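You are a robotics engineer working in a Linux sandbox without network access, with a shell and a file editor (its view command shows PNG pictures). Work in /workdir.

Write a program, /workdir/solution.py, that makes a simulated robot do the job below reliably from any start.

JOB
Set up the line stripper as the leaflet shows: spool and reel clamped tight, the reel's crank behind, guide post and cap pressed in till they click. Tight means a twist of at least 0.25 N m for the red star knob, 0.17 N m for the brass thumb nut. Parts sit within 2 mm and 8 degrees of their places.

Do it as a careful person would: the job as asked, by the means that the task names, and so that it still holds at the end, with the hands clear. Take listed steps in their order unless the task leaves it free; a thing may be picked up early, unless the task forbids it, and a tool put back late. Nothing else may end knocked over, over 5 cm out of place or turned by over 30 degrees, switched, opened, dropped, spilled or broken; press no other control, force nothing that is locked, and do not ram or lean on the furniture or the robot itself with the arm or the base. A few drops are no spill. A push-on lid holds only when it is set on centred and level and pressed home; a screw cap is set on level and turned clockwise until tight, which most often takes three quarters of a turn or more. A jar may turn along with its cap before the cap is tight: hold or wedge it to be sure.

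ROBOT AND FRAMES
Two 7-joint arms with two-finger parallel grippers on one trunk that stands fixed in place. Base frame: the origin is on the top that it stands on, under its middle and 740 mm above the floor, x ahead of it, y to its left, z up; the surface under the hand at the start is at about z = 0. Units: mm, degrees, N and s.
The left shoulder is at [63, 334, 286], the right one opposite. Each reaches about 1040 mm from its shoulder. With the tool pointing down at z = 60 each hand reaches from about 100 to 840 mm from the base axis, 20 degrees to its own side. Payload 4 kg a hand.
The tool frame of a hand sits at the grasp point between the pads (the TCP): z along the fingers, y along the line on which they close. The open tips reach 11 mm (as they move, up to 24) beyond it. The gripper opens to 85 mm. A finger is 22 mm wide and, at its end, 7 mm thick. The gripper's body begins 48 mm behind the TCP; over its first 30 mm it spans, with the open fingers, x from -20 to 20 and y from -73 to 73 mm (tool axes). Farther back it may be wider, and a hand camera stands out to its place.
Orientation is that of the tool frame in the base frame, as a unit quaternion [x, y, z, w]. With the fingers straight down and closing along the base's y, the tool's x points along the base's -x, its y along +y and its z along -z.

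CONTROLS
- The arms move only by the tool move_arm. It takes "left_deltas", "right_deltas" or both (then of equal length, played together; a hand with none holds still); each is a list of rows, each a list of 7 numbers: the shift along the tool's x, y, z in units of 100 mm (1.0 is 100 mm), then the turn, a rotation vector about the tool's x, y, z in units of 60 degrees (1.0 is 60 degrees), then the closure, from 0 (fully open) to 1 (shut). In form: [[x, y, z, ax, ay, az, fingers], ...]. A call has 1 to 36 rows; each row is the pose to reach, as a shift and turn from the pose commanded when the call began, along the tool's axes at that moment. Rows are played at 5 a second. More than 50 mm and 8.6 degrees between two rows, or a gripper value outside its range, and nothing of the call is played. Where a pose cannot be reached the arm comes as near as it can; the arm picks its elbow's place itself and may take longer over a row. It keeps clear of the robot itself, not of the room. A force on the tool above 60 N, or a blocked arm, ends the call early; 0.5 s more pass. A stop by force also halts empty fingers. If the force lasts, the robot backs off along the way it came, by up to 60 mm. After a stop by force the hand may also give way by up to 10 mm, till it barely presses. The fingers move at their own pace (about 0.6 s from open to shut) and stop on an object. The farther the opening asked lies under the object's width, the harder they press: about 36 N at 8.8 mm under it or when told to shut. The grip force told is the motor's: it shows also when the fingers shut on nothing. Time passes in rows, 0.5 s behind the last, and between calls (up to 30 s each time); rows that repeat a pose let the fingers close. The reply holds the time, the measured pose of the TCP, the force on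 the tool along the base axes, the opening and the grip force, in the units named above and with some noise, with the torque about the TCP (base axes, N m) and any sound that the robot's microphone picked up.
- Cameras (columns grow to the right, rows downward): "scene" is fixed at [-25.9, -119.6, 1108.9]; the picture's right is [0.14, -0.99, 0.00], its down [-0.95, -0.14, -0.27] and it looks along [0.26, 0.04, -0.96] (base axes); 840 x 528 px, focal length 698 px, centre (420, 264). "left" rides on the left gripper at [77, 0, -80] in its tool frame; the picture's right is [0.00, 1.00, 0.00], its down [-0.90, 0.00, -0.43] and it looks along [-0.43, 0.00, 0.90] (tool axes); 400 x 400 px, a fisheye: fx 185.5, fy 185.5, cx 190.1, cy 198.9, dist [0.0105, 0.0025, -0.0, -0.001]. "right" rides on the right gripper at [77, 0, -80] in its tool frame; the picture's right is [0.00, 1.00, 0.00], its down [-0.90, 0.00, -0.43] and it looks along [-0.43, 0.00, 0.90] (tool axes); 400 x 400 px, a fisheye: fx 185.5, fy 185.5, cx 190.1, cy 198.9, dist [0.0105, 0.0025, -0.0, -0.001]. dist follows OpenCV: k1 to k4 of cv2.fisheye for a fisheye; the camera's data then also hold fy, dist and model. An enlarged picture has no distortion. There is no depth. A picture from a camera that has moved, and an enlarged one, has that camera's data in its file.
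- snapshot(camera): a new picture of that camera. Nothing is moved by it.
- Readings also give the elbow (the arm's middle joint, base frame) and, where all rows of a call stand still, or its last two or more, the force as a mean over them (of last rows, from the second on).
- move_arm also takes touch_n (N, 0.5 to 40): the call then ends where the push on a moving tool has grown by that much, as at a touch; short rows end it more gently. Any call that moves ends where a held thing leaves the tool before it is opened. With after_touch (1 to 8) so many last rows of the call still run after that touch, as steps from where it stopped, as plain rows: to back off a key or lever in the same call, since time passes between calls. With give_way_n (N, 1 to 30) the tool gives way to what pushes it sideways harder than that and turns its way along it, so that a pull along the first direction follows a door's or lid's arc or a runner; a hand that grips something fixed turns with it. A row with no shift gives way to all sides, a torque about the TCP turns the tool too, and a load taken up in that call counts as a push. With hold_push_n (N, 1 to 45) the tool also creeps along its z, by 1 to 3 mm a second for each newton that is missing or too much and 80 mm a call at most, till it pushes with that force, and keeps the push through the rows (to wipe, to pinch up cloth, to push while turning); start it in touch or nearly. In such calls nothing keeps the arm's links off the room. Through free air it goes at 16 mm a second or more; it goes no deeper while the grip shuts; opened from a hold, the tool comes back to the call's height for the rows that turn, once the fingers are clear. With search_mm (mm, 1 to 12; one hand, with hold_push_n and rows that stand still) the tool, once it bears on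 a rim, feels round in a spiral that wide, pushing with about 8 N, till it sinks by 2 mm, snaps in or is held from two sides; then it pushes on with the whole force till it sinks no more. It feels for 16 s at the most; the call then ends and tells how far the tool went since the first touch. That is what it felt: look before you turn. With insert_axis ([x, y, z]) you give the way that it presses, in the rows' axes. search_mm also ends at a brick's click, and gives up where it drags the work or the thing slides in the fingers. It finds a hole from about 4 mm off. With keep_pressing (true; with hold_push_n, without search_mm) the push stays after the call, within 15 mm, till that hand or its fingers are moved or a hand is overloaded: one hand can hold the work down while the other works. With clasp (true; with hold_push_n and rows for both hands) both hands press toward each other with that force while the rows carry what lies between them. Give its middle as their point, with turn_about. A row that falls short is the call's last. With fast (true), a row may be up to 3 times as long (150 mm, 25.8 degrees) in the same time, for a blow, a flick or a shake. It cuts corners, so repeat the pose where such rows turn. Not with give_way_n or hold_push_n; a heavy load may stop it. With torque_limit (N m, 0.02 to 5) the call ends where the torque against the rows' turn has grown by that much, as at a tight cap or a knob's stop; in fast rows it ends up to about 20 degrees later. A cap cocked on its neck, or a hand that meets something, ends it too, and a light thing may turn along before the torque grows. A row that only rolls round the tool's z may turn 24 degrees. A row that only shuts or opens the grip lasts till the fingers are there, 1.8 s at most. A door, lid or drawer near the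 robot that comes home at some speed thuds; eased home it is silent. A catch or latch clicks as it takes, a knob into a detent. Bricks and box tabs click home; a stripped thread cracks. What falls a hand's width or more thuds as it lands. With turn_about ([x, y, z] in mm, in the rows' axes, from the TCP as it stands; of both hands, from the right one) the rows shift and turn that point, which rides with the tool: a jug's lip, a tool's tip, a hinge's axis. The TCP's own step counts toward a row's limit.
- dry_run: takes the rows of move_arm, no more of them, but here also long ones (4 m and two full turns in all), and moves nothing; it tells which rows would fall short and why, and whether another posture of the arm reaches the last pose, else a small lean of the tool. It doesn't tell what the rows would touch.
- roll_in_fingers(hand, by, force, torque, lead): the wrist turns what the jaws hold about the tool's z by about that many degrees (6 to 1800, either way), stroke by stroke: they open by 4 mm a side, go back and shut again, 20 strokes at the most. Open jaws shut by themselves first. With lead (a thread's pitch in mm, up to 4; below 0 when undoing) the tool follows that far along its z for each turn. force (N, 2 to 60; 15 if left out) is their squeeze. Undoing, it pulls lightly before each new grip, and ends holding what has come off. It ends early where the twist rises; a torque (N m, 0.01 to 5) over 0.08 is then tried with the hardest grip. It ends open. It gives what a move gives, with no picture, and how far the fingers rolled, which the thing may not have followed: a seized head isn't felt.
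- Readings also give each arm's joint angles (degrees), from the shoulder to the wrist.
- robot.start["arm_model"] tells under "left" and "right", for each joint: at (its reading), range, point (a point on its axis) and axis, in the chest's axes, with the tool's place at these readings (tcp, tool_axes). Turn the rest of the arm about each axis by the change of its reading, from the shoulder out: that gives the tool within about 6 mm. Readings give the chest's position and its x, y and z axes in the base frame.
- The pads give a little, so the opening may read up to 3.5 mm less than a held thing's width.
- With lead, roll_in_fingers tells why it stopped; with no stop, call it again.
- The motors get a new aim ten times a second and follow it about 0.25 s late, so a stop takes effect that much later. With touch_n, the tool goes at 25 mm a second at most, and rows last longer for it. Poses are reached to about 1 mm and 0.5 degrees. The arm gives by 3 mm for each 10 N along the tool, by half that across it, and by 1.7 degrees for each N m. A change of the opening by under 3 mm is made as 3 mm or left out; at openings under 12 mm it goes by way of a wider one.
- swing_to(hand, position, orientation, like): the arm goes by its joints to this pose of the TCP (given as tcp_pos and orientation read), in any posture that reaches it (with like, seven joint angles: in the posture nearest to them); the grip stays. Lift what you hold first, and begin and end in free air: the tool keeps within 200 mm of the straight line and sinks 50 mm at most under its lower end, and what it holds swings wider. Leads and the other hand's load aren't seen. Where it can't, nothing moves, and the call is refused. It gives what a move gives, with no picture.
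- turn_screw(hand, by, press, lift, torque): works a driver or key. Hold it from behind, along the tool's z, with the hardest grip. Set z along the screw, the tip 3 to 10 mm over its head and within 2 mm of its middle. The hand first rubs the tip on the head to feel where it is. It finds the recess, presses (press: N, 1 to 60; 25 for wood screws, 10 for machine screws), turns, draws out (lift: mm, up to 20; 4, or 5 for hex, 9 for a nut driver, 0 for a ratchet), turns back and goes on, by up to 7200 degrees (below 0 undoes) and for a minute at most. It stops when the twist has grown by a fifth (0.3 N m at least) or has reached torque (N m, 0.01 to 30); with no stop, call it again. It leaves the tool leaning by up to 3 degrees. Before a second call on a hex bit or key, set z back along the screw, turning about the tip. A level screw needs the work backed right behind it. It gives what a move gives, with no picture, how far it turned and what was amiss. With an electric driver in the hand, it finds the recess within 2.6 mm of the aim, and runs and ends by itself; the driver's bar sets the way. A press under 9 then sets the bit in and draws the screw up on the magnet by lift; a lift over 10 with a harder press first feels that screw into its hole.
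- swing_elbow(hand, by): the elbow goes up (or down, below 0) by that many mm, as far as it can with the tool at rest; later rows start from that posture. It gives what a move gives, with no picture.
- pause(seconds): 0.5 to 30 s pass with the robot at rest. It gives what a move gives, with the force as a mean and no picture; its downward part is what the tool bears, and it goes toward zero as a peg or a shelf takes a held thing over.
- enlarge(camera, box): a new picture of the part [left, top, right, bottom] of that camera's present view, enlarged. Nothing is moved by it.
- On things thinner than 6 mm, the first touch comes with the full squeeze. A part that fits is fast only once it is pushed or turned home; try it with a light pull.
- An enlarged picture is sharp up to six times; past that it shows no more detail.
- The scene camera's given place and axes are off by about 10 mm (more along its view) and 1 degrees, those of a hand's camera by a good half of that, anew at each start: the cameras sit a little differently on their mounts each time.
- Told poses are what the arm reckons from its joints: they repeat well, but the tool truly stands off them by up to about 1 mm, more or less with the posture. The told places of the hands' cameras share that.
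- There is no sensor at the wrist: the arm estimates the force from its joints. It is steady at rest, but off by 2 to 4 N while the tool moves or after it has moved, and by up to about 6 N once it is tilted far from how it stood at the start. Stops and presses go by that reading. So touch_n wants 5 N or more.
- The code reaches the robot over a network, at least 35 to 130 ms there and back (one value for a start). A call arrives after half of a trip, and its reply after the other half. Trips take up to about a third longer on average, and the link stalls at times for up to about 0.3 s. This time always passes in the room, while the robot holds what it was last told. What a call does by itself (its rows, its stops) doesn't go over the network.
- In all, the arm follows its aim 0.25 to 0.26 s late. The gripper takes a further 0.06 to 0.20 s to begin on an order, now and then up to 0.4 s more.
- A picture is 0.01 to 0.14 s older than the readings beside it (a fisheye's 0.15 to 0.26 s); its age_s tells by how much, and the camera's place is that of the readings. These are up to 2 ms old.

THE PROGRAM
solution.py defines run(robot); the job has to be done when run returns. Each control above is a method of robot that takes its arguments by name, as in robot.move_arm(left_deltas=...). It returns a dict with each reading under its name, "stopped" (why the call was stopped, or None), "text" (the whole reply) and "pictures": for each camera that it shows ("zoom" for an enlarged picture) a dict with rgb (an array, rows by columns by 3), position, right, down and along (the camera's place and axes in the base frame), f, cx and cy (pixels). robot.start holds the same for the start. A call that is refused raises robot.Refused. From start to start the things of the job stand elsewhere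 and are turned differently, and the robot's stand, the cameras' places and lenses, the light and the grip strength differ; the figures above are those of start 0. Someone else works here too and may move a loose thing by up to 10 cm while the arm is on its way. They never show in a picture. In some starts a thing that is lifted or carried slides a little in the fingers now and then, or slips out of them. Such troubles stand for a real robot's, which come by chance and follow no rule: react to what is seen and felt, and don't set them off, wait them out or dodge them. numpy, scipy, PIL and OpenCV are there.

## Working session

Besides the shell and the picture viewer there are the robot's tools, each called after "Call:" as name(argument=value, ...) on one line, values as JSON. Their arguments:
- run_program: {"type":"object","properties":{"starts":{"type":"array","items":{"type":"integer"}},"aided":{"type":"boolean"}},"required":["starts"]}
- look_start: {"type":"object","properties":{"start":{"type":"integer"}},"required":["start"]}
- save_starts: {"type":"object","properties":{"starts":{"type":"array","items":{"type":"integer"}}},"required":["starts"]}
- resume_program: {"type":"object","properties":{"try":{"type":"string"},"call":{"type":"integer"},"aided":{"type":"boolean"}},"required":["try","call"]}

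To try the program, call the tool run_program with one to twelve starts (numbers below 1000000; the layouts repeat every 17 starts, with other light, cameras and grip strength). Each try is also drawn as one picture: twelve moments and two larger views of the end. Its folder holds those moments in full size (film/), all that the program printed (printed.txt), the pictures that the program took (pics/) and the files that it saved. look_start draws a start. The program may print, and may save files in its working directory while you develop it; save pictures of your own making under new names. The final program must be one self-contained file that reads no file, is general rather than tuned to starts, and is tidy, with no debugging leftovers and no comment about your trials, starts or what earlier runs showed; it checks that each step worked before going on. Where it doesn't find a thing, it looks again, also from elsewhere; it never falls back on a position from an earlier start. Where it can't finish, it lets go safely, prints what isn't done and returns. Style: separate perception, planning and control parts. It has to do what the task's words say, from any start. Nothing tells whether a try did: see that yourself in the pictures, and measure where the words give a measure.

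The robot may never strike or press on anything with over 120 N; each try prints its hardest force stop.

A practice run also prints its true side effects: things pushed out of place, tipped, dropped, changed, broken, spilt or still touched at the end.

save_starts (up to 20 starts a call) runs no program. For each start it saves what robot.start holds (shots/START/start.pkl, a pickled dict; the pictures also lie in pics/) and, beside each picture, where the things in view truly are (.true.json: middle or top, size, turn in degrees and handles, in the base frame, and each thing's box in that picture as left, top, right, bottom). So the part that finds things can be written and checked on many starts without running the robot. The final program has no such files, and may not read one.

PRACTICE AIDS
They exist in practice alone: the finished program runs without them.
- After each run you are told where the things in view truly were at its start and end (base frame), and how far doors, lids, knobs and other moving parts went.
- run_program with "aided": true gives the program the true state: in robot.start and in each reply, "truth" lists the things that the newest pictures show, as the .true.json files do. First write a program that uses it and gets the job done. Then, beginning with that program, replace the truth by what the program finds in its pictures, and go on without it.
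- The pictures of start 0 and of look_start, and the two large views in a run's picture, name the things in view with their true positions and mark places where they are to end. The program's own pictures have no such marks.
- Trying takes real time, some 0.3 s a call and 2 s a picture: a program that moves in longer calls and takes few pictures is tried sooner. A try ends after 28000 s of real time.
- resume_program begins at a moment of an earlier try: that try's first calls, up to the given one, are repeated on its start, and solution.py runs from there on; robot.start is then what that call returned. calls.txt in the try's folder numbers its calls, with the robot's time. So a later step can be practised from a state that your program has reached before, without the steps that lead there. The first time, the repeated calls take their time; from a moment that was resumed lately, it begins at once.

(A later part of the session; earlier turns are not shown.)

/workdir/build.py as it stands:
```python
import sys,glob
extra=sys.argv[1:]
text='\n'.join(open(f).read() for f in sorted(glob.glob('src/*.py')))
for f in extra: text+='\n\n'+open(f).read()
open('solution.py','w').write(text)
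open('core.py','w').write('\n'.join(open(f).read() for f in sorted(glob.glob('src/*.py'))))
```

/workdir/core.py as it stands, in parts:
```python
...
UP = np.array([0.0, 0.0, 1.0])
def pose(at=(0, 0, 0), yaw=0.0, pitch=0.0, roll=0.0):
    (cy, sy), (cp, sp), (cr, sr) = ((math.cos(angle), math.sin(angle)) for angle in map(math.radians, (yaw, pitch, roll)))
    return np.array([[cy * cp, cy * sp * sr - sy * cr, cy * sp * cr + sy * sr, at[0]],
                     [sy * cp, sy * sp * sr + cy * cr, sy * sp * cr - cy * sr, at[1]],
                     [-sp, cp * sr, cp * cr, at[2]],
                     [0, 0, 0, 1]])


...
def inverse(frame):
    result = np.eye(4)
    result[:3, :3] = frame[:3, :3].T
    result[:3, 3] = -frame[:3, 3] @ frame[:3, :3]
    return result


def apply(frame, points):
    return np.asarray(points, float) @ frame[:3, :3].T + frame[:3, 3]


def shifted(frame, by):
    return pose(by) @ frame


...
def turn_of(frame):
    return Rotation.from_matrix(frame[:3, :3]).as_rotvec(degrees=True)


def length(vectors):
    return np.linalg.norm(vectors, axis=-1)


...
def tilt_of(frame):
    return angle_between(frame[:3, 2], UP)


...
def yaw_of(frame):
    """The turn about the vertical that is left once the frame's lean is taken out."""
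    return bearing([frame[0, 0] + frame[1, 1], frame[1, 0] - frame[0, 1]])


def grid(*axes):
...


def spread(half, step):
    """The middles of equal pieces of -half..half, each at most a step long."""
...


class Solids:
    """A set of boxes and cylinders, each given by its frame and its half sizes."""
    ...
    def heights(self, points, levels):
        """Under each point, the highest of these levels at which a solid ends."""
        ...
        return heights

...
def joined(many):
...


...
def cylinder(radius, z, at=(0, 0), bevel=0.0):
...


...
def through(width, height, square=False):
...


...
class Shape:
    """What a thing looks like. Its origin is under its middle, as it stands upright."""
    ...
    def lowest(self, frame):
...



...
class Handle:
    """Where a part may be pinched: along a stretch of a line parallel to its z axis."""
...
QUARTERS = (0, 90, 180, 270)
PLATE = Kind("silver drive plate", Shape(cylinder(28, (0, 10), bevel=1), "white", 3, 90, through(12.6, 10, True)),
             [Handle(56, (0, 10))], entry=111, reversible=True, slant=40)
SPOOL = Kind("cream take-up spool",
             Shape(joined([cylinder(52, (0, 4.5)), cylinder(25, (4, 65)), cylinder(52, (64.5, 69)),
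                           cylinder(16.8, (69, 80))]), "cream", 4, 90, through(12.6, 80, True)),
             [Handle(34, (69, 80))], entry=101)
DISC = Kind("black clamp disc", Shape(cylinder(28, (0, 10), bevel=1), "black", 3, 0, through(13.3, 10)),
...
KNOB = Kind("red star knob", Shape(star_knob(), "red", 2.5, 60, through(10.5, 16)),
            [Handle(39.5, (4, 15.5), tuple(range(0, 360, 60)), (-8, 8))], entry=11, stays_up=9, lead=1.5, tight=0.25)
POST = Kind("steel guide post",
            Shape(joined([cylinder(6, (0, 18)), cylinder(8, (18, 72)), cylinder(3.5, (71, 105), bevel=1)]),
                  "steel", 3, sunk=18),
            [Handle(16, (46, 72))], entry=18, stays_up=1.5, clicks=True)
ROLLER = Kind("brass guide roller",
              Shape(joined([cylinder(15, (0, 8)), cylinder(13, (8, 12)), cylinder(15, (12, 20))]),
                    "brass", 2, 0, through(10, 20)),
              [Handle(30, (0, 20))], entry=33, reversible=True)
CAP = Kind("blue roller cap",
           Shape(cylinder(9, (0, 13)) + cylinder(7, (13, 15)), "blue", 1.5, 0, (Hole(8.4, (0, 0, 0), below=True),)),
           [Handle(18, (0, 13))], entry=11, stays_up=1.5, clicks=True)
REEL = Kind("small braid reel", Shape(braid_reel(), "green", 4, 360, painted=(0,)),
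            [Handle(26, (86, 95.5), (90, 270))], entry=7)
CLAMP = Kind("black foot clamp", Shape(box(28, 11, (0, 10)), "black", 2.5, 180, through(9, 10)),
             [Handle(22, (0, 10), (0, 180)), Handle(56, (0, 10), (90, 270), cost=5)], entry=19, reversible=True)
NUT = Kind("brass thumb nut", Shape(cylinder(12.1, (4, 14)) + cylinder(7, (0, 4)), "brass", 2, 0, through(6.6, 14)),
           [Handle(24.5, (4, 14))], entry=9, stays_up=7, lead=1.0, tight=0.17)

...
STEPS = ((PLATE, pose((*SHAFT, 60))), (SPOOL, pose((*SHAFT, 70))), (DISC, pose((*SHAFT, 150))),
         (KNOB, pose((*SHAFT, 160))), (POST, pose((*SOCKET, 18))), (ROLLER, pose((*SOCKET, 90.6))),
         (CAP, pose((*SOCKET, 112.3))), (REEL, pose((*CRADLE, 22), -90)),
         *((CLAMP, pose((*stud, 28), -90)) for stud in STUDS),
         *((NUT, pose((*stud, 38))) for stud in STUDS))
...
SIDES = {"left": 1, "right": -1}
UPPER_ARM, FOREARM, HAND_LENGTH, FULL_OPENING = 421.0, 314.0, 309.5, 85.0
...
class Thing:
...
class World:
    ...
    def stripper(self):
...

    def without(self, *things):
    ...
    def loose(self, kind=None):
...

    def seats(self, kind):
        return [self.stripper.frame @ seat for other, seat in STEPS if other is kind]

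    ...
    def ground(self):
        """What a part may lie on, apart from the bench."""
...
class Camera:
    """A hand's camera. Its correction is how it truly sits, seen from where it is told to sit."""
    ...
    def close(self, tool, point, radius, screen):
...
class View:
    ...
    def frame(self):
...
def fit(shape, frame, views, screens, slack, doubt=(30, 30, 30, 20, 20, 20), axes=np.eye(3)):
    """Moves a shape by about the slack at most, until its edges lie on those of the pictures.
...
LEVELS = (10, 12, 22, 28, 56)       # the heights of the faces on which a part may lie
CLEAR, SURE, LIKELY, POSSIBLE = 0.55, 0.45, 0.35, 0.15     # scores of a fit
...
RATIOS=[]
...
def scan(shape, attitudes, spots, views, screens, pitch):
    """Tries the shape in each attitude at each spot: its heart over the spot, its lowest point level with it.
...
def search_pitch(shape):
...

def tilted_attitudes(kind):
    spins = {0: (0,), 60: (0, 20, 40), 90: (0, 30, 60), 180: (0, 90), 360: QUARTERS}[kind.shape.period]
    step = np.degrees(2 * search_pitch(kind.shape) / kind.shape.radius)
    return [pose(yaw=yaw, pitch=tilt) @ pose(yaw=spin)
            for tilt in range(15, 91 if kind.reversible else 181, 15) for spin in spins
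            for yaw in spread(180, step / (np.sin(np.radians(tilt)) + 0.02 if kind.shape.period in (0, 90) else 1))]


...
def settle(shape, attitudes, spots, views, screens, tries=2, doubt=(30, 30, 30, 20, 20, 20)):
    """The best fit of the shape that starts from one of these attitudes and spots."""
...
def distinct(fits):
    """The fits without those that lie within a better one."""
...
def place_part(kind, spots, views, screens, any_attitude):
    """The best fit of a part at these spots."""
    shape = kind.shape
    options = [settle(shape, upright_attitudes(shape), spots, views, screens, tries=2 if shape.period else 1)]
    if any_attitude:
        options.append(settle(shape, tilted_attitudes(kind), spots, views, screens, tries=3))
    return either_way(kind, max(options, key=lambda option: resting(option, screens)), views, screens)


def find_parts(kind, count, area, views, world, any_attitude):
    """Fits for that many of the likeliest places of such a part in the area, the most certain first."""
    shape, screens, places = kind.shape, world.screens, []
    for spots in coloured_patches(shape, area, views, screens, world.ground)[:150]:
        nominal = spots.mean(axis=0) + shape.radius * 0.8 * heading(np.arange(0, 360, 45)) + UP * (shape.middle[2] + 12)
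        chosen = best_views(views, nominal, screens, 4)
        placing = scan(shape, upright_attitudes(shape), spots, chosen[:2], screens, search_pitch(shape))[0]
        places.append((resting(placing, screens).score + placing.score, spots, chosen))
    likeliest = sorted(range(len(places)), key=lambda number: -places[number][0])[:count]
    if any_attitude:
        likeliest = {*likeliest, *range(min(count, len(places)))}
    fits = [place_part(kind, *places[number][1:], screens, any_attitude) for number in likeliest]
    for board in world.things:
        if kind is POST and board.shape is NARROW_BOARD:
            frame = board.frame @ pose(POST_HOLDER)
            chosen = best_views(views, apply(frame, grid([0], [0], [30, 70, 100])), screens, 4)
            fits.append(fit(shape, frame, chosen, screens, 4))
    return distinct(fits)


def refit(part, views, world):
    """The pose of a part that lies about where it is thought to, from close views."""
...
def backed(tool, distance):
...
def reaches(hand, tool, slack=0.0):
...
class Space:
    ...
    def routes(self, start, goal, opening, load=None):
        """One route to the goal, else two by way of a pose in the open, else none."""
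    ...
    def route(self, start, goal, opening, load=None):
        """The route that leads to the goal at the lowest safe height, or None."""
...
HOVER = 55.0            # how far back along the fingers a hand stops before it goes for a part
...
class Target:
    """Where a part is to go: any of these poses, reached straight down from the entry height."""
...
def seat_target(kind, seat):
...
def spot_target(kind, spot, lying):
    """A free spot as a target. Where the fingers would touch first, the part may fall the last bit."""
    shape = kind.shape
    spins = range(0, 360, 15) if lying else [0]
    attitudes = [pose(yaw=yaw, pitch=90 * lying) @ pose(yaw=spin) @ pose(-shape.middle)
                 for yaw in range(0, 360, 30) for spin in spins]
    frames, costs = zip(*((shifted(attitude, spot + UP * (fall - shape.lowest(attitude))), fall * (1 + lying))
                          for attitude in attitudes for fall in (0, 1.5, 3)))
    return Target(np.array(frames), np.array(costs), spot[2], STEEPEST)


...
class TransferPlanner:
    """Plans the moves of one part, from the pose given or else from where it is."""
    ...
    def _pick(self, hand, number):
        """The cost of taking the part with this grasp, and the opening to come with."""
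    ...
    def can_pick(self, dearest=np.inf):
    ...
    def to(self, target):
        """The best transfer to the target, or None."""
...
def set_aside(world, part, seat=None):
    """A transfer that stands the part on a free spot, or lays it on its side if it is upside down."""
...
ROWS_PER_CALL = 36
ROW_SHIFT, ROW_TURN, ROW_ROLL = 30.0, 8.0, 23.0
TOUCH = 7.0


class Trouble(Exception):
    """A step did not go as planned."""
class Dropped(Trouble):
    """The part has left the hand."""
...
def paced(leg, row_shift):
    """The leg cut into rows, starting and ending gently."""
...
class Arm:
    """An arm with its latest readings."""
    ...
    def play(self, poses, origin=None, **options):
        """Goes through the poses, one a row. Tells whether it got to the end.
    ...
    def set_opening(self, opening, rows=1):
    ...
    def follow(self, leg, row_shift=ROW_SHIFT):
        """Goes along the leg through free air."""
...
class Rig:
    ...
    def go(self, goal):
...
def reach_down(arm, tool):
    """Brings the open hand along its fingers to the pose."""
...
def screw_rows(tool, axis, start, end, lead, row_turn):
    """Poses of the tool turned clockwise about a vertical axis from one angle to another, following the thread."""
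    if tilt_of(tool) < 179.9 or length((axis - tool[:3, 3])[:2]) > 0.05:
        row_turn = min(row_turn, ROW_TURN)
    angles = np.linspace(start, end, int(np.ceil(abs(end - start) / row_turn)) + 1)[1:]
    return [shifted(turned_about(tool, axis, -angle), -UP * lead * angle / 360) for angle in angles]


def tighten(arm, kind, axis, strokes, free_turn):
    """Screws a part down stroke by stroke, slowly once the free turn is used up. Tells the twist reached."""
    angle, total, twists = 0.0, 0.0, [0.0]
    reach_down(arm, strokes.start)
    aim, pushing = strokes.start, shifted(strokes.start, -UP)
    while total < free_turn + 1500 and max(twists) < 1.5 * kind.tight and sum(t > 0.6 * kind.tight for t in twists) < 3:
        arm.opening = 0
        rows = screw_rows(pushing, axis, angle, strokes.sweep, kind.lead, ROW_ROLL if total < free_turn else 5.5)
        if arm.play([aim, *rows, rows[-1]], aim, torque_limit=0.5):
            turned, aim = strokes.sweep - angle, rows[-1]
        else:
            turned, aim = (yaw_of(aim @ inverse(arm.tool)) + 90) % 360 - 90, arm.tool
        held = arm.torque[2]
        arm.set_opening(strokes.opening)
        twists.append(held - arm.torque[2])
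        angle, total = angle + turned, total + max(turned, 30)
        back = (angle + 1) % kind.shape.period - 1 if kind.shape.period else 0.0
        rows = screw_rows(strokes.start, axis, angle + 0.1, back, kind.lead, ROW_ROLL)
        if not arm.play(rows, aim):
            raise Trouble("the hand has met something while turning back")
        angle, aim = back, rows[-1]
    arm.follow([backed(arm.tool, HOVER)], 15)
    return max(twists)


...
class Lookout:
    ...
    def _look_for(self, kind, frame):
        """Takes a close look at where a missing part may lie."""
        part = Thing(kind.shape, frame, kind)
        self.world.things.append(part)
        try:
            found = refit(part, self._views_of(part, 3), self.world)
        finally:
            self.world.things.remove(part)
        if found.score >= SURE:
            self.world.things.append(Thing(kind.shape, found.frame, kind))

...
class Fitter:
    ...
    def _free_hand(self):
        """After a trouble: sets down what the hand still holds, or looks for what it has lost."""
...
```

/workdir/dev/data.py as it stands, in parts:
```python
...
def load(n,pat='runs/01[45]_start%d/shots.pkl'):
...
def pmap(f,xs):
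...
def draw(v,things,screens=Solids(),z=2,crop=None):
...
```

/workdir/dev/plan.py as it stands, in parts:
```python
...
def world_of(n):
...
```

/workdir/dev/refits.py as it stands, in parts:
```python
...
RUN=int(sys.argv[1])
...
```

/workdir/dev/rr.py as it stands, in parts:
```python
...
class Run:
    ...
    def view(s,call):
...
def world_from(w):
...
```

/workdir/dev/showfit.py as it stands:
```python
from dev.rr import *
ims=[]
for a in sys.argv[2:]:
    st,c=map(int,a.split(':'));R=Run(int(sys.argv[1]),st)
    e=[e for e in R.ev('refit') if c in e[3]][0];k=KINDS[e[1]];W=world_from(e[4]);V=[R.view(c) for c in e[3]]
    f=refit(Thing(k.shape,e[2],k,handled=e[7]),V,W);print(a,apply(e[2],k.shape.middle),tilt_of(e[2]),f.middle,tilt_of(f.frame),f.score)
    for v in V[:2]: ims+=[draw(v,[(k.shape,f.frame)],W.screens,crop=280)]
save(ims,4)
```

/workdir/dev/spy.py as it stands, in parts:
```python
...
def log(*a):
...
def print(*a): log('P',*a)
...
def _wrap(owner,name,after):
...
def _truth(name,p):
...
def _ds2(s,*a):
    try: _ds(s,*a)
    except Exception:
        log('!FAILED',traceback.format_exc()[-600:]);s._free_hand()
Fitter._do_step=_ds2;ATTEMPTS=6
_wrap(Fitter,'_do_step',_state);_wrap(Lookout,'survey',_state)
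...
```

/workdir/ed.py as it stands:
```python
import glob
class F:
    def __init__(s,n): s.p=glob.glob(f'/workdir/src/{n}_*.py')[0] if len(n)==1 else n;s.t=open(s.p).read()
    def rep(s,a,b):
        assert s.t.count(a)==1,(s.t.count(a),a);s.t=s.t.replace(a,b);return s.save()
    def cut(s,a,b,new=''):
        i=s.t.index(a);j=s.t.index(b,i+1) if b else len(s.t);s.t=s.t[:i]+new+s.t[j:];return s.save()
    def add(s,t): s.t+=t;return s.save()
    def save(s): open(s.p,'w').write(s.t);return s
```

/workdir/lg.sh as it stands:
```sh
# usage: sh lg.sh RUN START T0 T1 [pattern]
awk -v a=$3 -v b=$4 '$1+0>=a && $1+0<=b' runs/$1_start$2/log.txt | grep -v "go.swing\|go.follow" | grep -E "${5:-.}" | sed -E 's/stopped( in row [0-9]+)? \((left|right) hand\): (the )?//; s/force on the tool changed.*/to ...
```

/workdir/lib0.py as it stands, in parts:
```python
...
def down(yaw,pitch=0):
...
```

```bash
cd /workdir
cat > tmp/e.py <<'EOF'
from ed import F
d=F('d')
d.rep("        RATIOS.append(round(level.score/found.score,2))\n","").rep("RATIOS=[]\n","").rep("0.75 * found.score","0.62 * found.score")
d.rep('''            spots = grid(offsets, offsets, (-6, 0, 6)) + (*apply(frame, shape.heart)[:2], shape.lowest(frame))
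''','''            middle = apply(frame, shape.heart) * (1, 1, 0)
            levels = {shape.lowest(frame), *world.ground.heights(middle + 3 * grid(offsets, offsets, [0]), LEVELS)}
            spots = middle + grid(offsets, offsets, sorted(levels))
''')
F('b').rep("joined([cylinder(15, (0, 8)), cylinder(13, (8, 12)), cylinder(15, (12, 20))])","joined([cylinder(15, (0, 9), bevel=1), cylinder(13, (9, 11)), cylinder(15, (11, 20), bevel=1)])")
g=F('g')
g.cut('class Arm:','    @property\n    def solids','''class Arm:
    """An arm with its latest readings. Its aim is the pose last asked of it, from which rows are counted."""

    def __init__(self, robot, hand):
        self.robot, self.hand = robot, hand
        self.camera = Camera(robot, hand)
        self.opening = FULL_OPENING
        self.load = None
        self.clicked = False
        self._read(robot.start)

    def _read(self, reply, aim=None):
        def reading(name):
            return np.array(reply[f"{self.hand}_{name}"], float)

        self.tool = pose(reading("tcp_pos"))
        self.tool[:3, :3] = Rotation.from_quat(reading("orientation")).as_matrix()
        self.force, self.torque = reading("contact_force"), reading("torque")
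        self.width = float(reading("width"))
        self.stopped = reply.get("stopped") or ""
        self.aim = self.tool if self.stopped or aim is None else aim
        self.clicked |= any(sound in str(reply.get("heard")) for sound in ("snap", "click"))
        if self.load and ("left the tool" in self.stopped or self.width < self.load.width - 5):
            raise Dropped(f"the {self.load.part.kind.name} has slipped out")

''')
g.cut('    def play(self','    def set_opening','''    def play(self, poses, **options):
        """Goes through the poses, one a row. Tells whether it got to the end."""
        closure = float(np.clip(1 - self.opening / FULL_OPENING, 0, 1))
        for first in range(0, len(poses), ROWS_PER_CALL):
            batch = poses[first:first + ROWS_PER_CALL]
            steps = [inverse(self.aim) @ tool for tool in batch]
            rows = [[*np.r_[step[:3, 3] / 100, turn_of(step) / 60].round(6).tolist(), closure] for step in steps]
            try:
                reply = self.robot.move_arm(**{f"{self.hand}_deltas": rows}, **options)
            except self.robot.Refused as refusal:
                raise Trouble(f"the {self.hand} arm cannot move so: {refusal}") from refusal
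            self._read(reply, None if "hold_push_n" in options else batch[-1])
            if self.stopped:
                return False
        return True

    def rest(self, rows=2, **options):
        return self.play([self.aim] * rows, **options)

    def come_to_rest(self):
        self._read(self.robot.pause(seconds=0.5), self.aim)

''')
g.rep("paced([self.tool, *leg], row_shift)","paced([self.aim, *leg], row_shift)").rep("        rows = [self.tool]\n","        rows = [self.aim]\n")
g.rep(".as_quat().tolist()))\n",".as_quat().tolist()), goal)\n")
g.rep("space.routes(arm.tool,","space.routes(arm.aim,").rep('''            arm.follow(route.down[1:], 15)
''','''            arm.follow(route.down[1:], 15)
        arm.come_to_rest()
''')
g.rep("arm.follow([backed(arm.tool, HOVER)], 15)\n\n\ndef lift","arm.follow([backed(arm.aim, HOVER)], 15)\n\n\ndef lift")
g.rep("shifted(arm.tool, UP * min(height, 8)), 2.5), (shifted(arm.tool, UP * height)","shifted(arm.aim, UP * min(height, 8)), 2.5), (shifted(arm.aim, UP * height)")
g.rep("arm.play([shifted(arm.tool, -UP * (2.0","arm.play([shifted(arm.aim, -UP * (2.0").rep("paced([arm.tool, shifted(arm.tool, UP * 45)], 8)","paced([arm.aim, shifted(tool, UP * 45)], 8)")
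EOF
PYTHONPATH=. python3 tmp/e.py; cat > tmp/t.py <<'EOF'
from dev.rr import *
def why(W,part):
    P=TransferPlanner(W,part);c=P._candidates;print(' candidates',len(c))
    for h in SIDES:
        ok=[(round(cost+P._pick(h,n)[0]),n) for cost,n in c[:4000:3] if reaches(h,P.frame@P.grasps.tools[n]) and P._pick(h,n)[0]<np.inf]
        print(' ',h,'reach',sum(reaches(h,P.frame@P.grasps.tools[n]) for _,n in c),'pick',len(ok),[(s,round(180-tilt_of(P.frame@P.grasps.tools[n])),round(180-tilt_of(P.grasps.tools[n]))) for s,n in sorted(ok)[:6]],'min slant',min([round(180-tilt_of(P.grasps.tools[n])) for s,n in ok],default=None),max([round(180-tilt_of(P.grasps.tools[n])) for s,n in ok],default=None))
    print(' can',P.can_pick())
for st,c in ((16,2052),(4,1160),(4,82),(0,1185)):
    R=Run(18,st)
    e=[e for e in R.ev('refit') if c in e[3]][0];W=world_from(e[4]);k=KINDS[e[1]];part=Thing(k.shape,e[2],k)
    f=refit(part,[R.view(c) for c in e[3]],W);part.frame=f.frame;W.things.append(part);print(st,f.middle,tilt_of(f.frame),f.score)
    if c!=82: why(W,part)
EOF
timeout 500 ./py tmp/t.py
```

```text
16 [ 111.92 -476.07 7. ] 0.0 0.5817772798632489
 candidates 9864
 left reach 1281 pick 0 [] min slant None None
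 right reach 1068 pick 0 [] min slant None None
 can False
4 [ 179.47 -299.74 15. ] 90.00000106684705 0.5517254227416384
 candidates 3754
 left reach 2889 pick 188 [(12, 20, 110), (12, 15, 105), (12, 15, 105), (12, 15, 105), (12, 15, 105), (12, 10, 100)] min slant 85 140
 right reach 788 pick 178 [(13, 30, 120), (13, 25, 115), (13, 25, 115), (13, 25, 115), (13, 25, 115), (13, 25, 115)] min slant 100 140
 can True
4 [ 179.56 -299.23 12.81] 19.76346165482066 0.27216642655876494
0 [485.81 23.72 15. ] 90.00000033790273 0.5025471551311373
 candidates 1774
 left reach 1013 pick 112 [(13, 0, 90), (14, 15, 105), (14, 10, 100), (14, 10, 100), (14, 5, 95), (14, 5, 95)] min slant 85 145
 right reach 1081 pick 119 [(13, 0, 90), (14, 15, 105), (14, 10, 100), (14, 10, 100), (14, 5, 95), (14, 5, 95)] min slant 85 135
 can True
```

```bash
cd /workdir && cat > tmp/t.py <<'EOF'
from dev.rr import *
R=Run(18,16);c=2052
e=[e for e in R.ev('refit') if c in e[3]][0];W=world_from(e[4]);k=KINDS[e[1]];part=Thing(k.shape,e[5],k)
print([(n,F[:3,3].round()) for n,F,_ in e[4] if n in('NUT','ROLLER')])
R=Run(18,4);c=82
e=[e for e in R.ev('refit') if c in e[3]][0];W=world_from(e[4]);k=KINDS[e[1]];V=[R.view(c) for c in e[3]]
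print([(n,F[:3,3].round()) for n,F,_ in e[4] if n in('NUT','ROLLER')])
o=spread(14,2);spots=grid(o,o,[0])+(179.5,-299,0)
for f in scan(k.shape,tilted_attitudes(k),spots,V,W.screens,2)[:6]: print(f.middle,tilt_of(f.frame).__round__(),round(f.score,3),fit(k.shape,f.frame,V,W.screens,3.2).score)
F=pose((180,-299,15),yaw=-179+90,pitch=90)@pose((0,0,-10));print([fit(k.shape,pose((180,-299,15),yaw=y,pitch=90)@pose((0,0,-10)),V,W.screens,3.2).score for y in (0,90)])
EOF
timeout 500 ./py tmp/t.py; for s in 14 16; do sh lg.sh 018 $s 100 200 " S (.*nut|.*roller)| F "; done
```

```text
[('NUT', array([ 111., -476., 3.]))]
[('NUT', array([ 306., -700., -1.])), ('NUT', array([ 192., -683., -0.]))]
[ 180.5 -300. 15. ] 90 0.379 0.42463648256757536
[ 180.5 -298. 15.64] 30 0.379 0.2438908338287121
[ 180.5 -298. 13.27] 15 0.37 0.26938380700175224
[ 180.5 -296. 13.27] 15 0.356 0.2677740577661414
[ 178.5 -298. 15.64] 30 0.356 0.26469353137886237
[ 180.5 -300. 13.27] 15 0.354 0.26142067610430747
[0.424704233025576, 0.20384070111339508]
120 S cap 0s [409 -61 8] 0.56
120 S nut 1s [231 -148 8] 0.61 [162 -351 15] 0.45 [319 -44 7] 0.08 [428 194 5] 0.03
120 S roller 1s [316 -45 23] 0.49 [161 -352 7] 0.19 [236 -150 9] 0.12
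120 S nut 4s [231 -148 8] 0.61 [162 -351 15] 0.46 [333 199 27] 0.11 [317 -47 7] 0.00
162 F plate [246.1 164.4 17] y-0.7 t0.0 s 0.53 truth [246 164 17] y89.0 t0 [83, 85, 87]
169 F plate [245.9 164.3 17] y-0.7 t0.0 s 0.69 truth [246 164 17] y89.0 t0 [89, 91]
134 S cap 0s [369 -94 18] 0.51
134 S nut 1s [111 -475 10] 0.60 [182 -294 9] 0.44 [264 -31 21] 0.23 [279 154 18] 0.04
134 S roller 1s [264 -32 22] 0.49 [187 -293 10] 0.16 [113 -478 6] 0.05
134 S nut 4s [111 -475 10] 0.60 [183 -294 9] 0.45 [291 60 25] 0.07 [263 -30 7] 0.00
169 F plate [195.9 368.3 15] y39.2 t0.0 s 0.18 truth [231 477 5] y-134.0 t0 [82, 84]
```

```bash
cd /workdir && cat > tmp/t.py <<'EOF'
from dev.rr import *
data=[]
for st,c in ((4,1160),(4,82),(0,1185),(0,1208),(14,1016)):
    R=Run(18,st);e=[e for e in R.ev('refit') if c in e[3]][0]
    F=e[5] if c!=82 else pose((180,-299,15),yaw=0,pitch=90)@pose((0,0,-10))
    data+=[(F,R.view(c),world_from(e[4]).screens) for c in e[3]]
def sc(s): return np.array([fit(s,F,[v],S,3).score for F,v,S in data])
res=[]
for g,b,r,h in itertools.product((1,1.5,2,2.5),(0,.7,1),(12,13),(8.5,10)):
    s=Shape(joined([cylinder(15,(0,10-g),bevel=b),cylinder(r,(10-g,10+g)),cylinder(15,(10+g,20),bevel=b)]),'brass',2,0,through(h,20))
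    res.append((sc(s).mean().round(3),g,b,r,h))
print(sorted(res)[::-1][:8]);print(sc(ROLLER.shape))
_,g,b,r,h=max(res);s=Shape(joined([cylinder(15,(0,10-g),bevel=b),cylinder(r,(10-g,10+g)),cylinder(15,(10+g,20),bevel=b)]),'brass',2,0,through(h,20))
save([draw(v,[(s,fit(s,F,[v],S,3).frame)],S,z=4,crop=380) for F,v,S in data[1:6:2]],3)
EOF
timeout 500 ./py tmp/t.py
```

```text
[(np.float64(0.728), 2, 0, 12, 10), (np.float64(0.72), 2, 0, 13, 10), (np.float64(0.684), 1.5, 0, 12, 10), (np.float64(0.683), 2, 0, 12, 8.5), (np.float64(0.676), 2, 0, 13, 8.5), (np.float64(0.669), 1, 0, 12, 10), (np.float64(0.662), 1.5, 0.7, 12, 10), (np.float64(0.661), 1.5, 0, 13, 10)]
[0.59 0.61 0.61 0.62 0.49 0.56 0.43 0.52 0.58 0.82 0.62]
```

View /workdir/tmp/a.png

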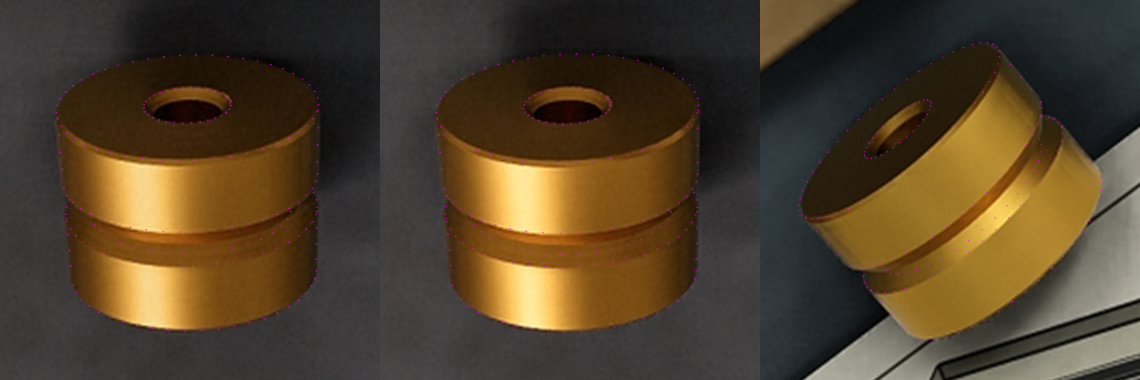

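```bash
cd /workdir && cat > tmp/e.py <<'EOF'
from ed import F
b=F('b')
b.rep("joined([cylinder(15, (0, 9), bevel=1), cylinder(13, (9, 11)), cylinder(15, (11, 20), bevel=1)])","joined([cylinder(15, (0, 8)), cylinder(12, (8, 12)), cylinder(15, (12, 20))])")
b.rep("[Handle(34, (69, 80))]","[Handle(34, (69, 80)), Handle(50, (5, 30), cost=8), Handle(50, (39, 64), cost=8)]")
b.rep('''            [Handle(39.5, (4, 15.5), tuple(range(0, 360, 60)), (-8, 8))], entry=11''','''            [Handle(39.5, (4, 15.5), tuple(range(0, 360, 60)), (-8, 8)),
             Handle(43.8, (4, 15.5), tuple(range(30, 360, 60)), cost=12)],
            entry=11''')
b.rep("[Handle(16, (46, 72))], entry=18,","[Handle(16, (46, 72))], entry=18, slant=50,")
b.rep("Handle(24.5, (4, 14))","Handle(25, (4, 14))")
d=F('d')
d.rep("def tilted_attitudes(kind):\n    spins = {0: (0,), 60: (0, 20, 40), 90: (0, 30, 60), 180: (0, 90), 360: QUARTERS}[kind.shape.period]","def tilted_attitudes(shape, tilts):\n    spins = {0: (0,), 60: (0, 15, 30, 45), 90: (0, 30, 60), 180: (0, 90), 360: QUARTERS}[shape.period]")
d.rep("2 * search_pitch(kind.shape) / kind.shape.radius)","2 * search_pitch(shape) / shape.radius)").rep('''pose(yaw=spin)
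            for tilt in range(15, 91 if kind.reversible else 181, 15) for spin in spins''','''pose(yaw=spin) for tilt in tilts for spin in spins''').rep("if kind.shape.period in (0, 90) else 1","if shape.period in (0, 90) else 1")
d.rep('''    if any_attitude:
        options.append(settle(shape, tilted_attitudes(kind), spots, views, screens, tries=3))
''','''    if any_attitude:
        options += [settle(shape, tilted_attitudes(shape, tilts), spots, views, screens)
                    for tilts in TILTS[:2 if kind.reversible else 3]]
''').rep("ASKEW =","TILTS = ((15, 30, 45, 60), (75, 90, 105), (120, 135, 150, 165, 180))    # leaning, on the side, upside down\nASKEW =")
d.rep('''            fits.append(fit(shape, frame, chosen, screens, 4))
    return distinct(fits)''','''            fits.append(fit(shape, frame, chosen, screens, 4))
    return [found for found in distinct(fits) if not world.has_part_at(found.middle)]''')
b.rep('''    def seats(self''','''    def has_part_at(self, point):
        return any(thing.kind and length(thing.middle - point) < 8 for thing in self.things)

    def seats(self''')
F('h').rep("        if found.score >= SURE:\n            self.world","        if found.score >= SURE and not self.world.has_part_at(found.middle):\n            self.world")
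f=F('f')
f.cut('    spins = range(0, 360, 15) if lying','    return Target(np.array(frames)','''    postures = ([pose(pitch=90) @ pose(yaw=spin) for spin in range(0, 360, 15)] if lying else
                [pose(), pose(roll=180)][:1 + kind.reversible])
    attitudes = [pose(yaw=yaw) @ posture @ pose(-shape.middle) for yaw in range(0, 360, 30) for posture in postures]
    steadiest = max(map(shape.lowest, attitudes))
    frames, costs = zip(*((shifted(attitude, spot + UP * (fall - shape.lowest(attitude))), fall * (1 + lying))
                          for attitude in attitudes if shape.lowest(attitude) > steadiest - 0.7
                          for fall in (0, 1.5, 3)))
''')
g=F('g')
g.cut('def tighten','','''def stroke(arm, kind, axis, strokes, angle, row_turn):
    """Grips, turns from this angle to the end of the sweep or until the part resists, and opens again.
    Gives the angle reached and the twist that the part bore there."""
    pushing = shifted(strokes.start, -UP)
    rows = screw_rows(pushing, axis, angle, strokes.sweep, kind.lead, row_turn)
    arm.opening, reached = 0, strokes.sweep
    if not arm.play([arm.aim, *rows], torque_limit=0.5):
        reached = (yaw_of(strokes.start @ inverse(arm.tool)) + 90) % 360 - 90 + PROOF_TURN
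        arm.play(screw_rows(pushing, axis, reached - PROOF_TURN, reached, kind.lead, 2))
    held = arm.torque[2]
    arm.set_opening(strokes.opening)
    return reached, held - arm.torque[2]


def tighten(arm, kind, axis, strokes, free_turn):
    """Screws a part down stroke by stroke, slowly once the free turn is used up.
    Gives the mean twist of the last three strokes."""
    angle, total, twists = 0.0, 0.0, [0.0] * 3
    reach_down(arm, strokes.start)
    while total < free_turn + 2000 and np.median(twists[-3:]) < 1.1 * kind.tight:
        reached, borne = stroke(arm, kind, axis, strokes, angle, ROW_ROLL if total < free_turn else ROW_TURN)
        twists.append(borne)
        total += max(reached - angle, 60)
        angle = (reached + 1) % kind.shape.period - 1 if kind.shape.period else 0.0
        if not arm.play(screw_rows(strokes.start, axis, reached, angle, kind.lead, ROW_ROLL)):
            raise Trouble("the hand has met something while turning back")
    arm.follow([backed(arm.aim, HOVER)], 15)
    return np.median(twists[-3:])
''').rep("row_turn)) + 1)[1:]","row_turn)) + 1)").rep("TOUCH = 7.0\n","TOUCH = 7.0\nPROOF_TURN = 4.0        # a stop lets the twist go, so it is measured after turning on by this much\n")
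s=F('dev/spy.py')
s.rep("ATTEMPTS=6","ATTEMPTS=7").rep("log('!FAILED',traceback.format_exc()[-600:]);s._free_hand()","log('!FAILED',traceback.format_exc()[-600:]);s._free_hand()\n    if _R[0].last['clock']>2200: raise SystemError('too long')")
s.rep("            s.n+=1\n","            s.n+=1\n            if s.last['clock']>2400: raise SystemError('too long')\n")
EOF
PYTHONPATH=. python3 tmp/e.py; cat > dev/nutexp.py <<'EOF'
def _exp(r,t,arm,kind,axis,st,free):
    if kind is not NUT: return
    _exp.n=getattr(_exp,'n',0)+1
    if _exp.n<2 or tilt_of(st.start)<179: return
    R=_R[0]
    def yaw():
        arm.come_to_rest();arm.camera.close(arm.tool,axis,30,Solids());return _truth(kind.name,axis)
    reach_down(arm,st.start);log('X',yaw())
    for rep in range(4):
        o=[]
        for closed in (1,0):
            arm.opening=0 if closed else st.opening
            arm.play([arm.aim]+screw_rows(st.start,axis,0,24,1,6));o.append(arm.torque[2]);arm.come_to_rest();o.append(arm.torque[2]);arm.set_opening(st.opening);o.append(arm.torque[2])
            arm.play(screw_rows(st.start,axis,24,0,1,8))
        log('X',*o)
    log('X',yaw())
    for tq in (.2,.3):
        r=R.roll_in_fingers(hand=arm.hand,by=40,force=60,torque=tq,lead=1);arm._read(r);log('X',tq,r['text'][:330].replace('\n',' '),r['stopped'],yaw())
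    arm.follow([backed(st.start,HOVER)],15)
_wrap(None,'tighten',_exp)
EOF
cat > dev/drops.py <<'EOF'
from dev.plan import *
CASES=[(SPOOL,90,0),(SPOOL,163,0),(SPOOL,180,0),(KNOB,180,0),(KNOB,90,30),(POST,90,0),(ROLLER,90,0),(CAP,90,0),(CAP,180,0),(NUT,180,0),(NUT,90,0),(NUT,38,0),(CLAMP,90,90),(CLAMP,90,0),(PLATE,90,0),(REEL,90,-90),(REEL,72,0),(REEL,65,90)]
def job(a):
    (k,tilt,spin),yaw=a;w=world_of(0);seat=w.seats(k)[0]
    for kk,se in STEPS:
        if kk is k: break
        p=w.loose(kk)[0];p.frame=w.stripper.frame@se;p.fitted=True
    part=w.loose(k)[0];F=pose((135 if k is not REEL else 420,-190,0),yaw,tilt)@pose(yaw=spin)@pose(-k.shape.middle)
    if k is REEL: w=w.without(*w.loose(NUT))
    else: F=shifted(F,(235,-10,0)) if k is not SPOOL else shifted(F,(290,-5,0));w=w.without(*[t for t in w.loose() if t is not part and length(t.middle-(400,-200,0))<100])
    part.frame=shifted(F,-UP*k.shape.lowest(F));part.frame=shifted(part.frame,(50*(k not in(SPOOL,REEL)),0,0));s='';t0=time.time()
    for it in range(4):
        tr=TransferPlanner(w,part).to(seat_target(k,seat)) or set_aside(w,part,seat)
        if not tr: s+=' NONE';break
        s+=f" {tr.hand[0]}{tr.cost:.0f}({180-tilt_of(part.frame@tr.grasp):.0f},{180-tilt_of(tr.goal@tr.grasp):.0f})";part.frame=tr.goal
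        if tr.target.entry: break
    print(k.name.split()[-1],tilt,spin,yaw,s,f'{time.time()-t0:.0f}s',flush=True)
if __name__=='__main__': pmap(job,[(c,y) for c in CASES if len(sys.argv)<2 or c[0].name.split()[-1] in sys.argv for y in (20,130)])
EOF
python3 build.py dev/spy.py dev/nutexp.py; timeout 570 ./py dev/drops.py
```

```text
multiprocessing.pool.RemoteTraceback: 
"""
Traceback (most recent call last):
 File "/workdir/dev/drops.py", line 4, in job
 (k,tilt,spin),yaw=a;w=world_of(0);seat=w.seats(k)[0]
IndexError: list index out of range
"""
The above exception was the direct cause of the following exception:
Traceback (most recent call last):
 File "/workdir/dev/drops.py", line 18, in <module>
 if __name__=='__main__': pmap(job,[(c,y) for c in CASES if len(sys.argv)<2 or c[0].name.split()[-1] in sys.argv for y in (20,130)])
 File "/workdir/dev/data.py", line 26, in pmap
 with Pool(2) as p: return p.map(f,xs,1)
IndexError: list index out of range
```

```bash
cd /workdir && sed -i 's/(k,tilt,spin),yaw=a;/k,tilt,spin=CASES[a[0]];yaw=a[1];/; s/\[(c,y) for c in CASES if/[(i,y) for i,c in enumerate(CASES) if/' dev/drops.py && (timeout 1500 ./py dev/drops.py > tmp/drops.txt 2>&1 &) ; sleep 1
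```

```text
(no output)
```

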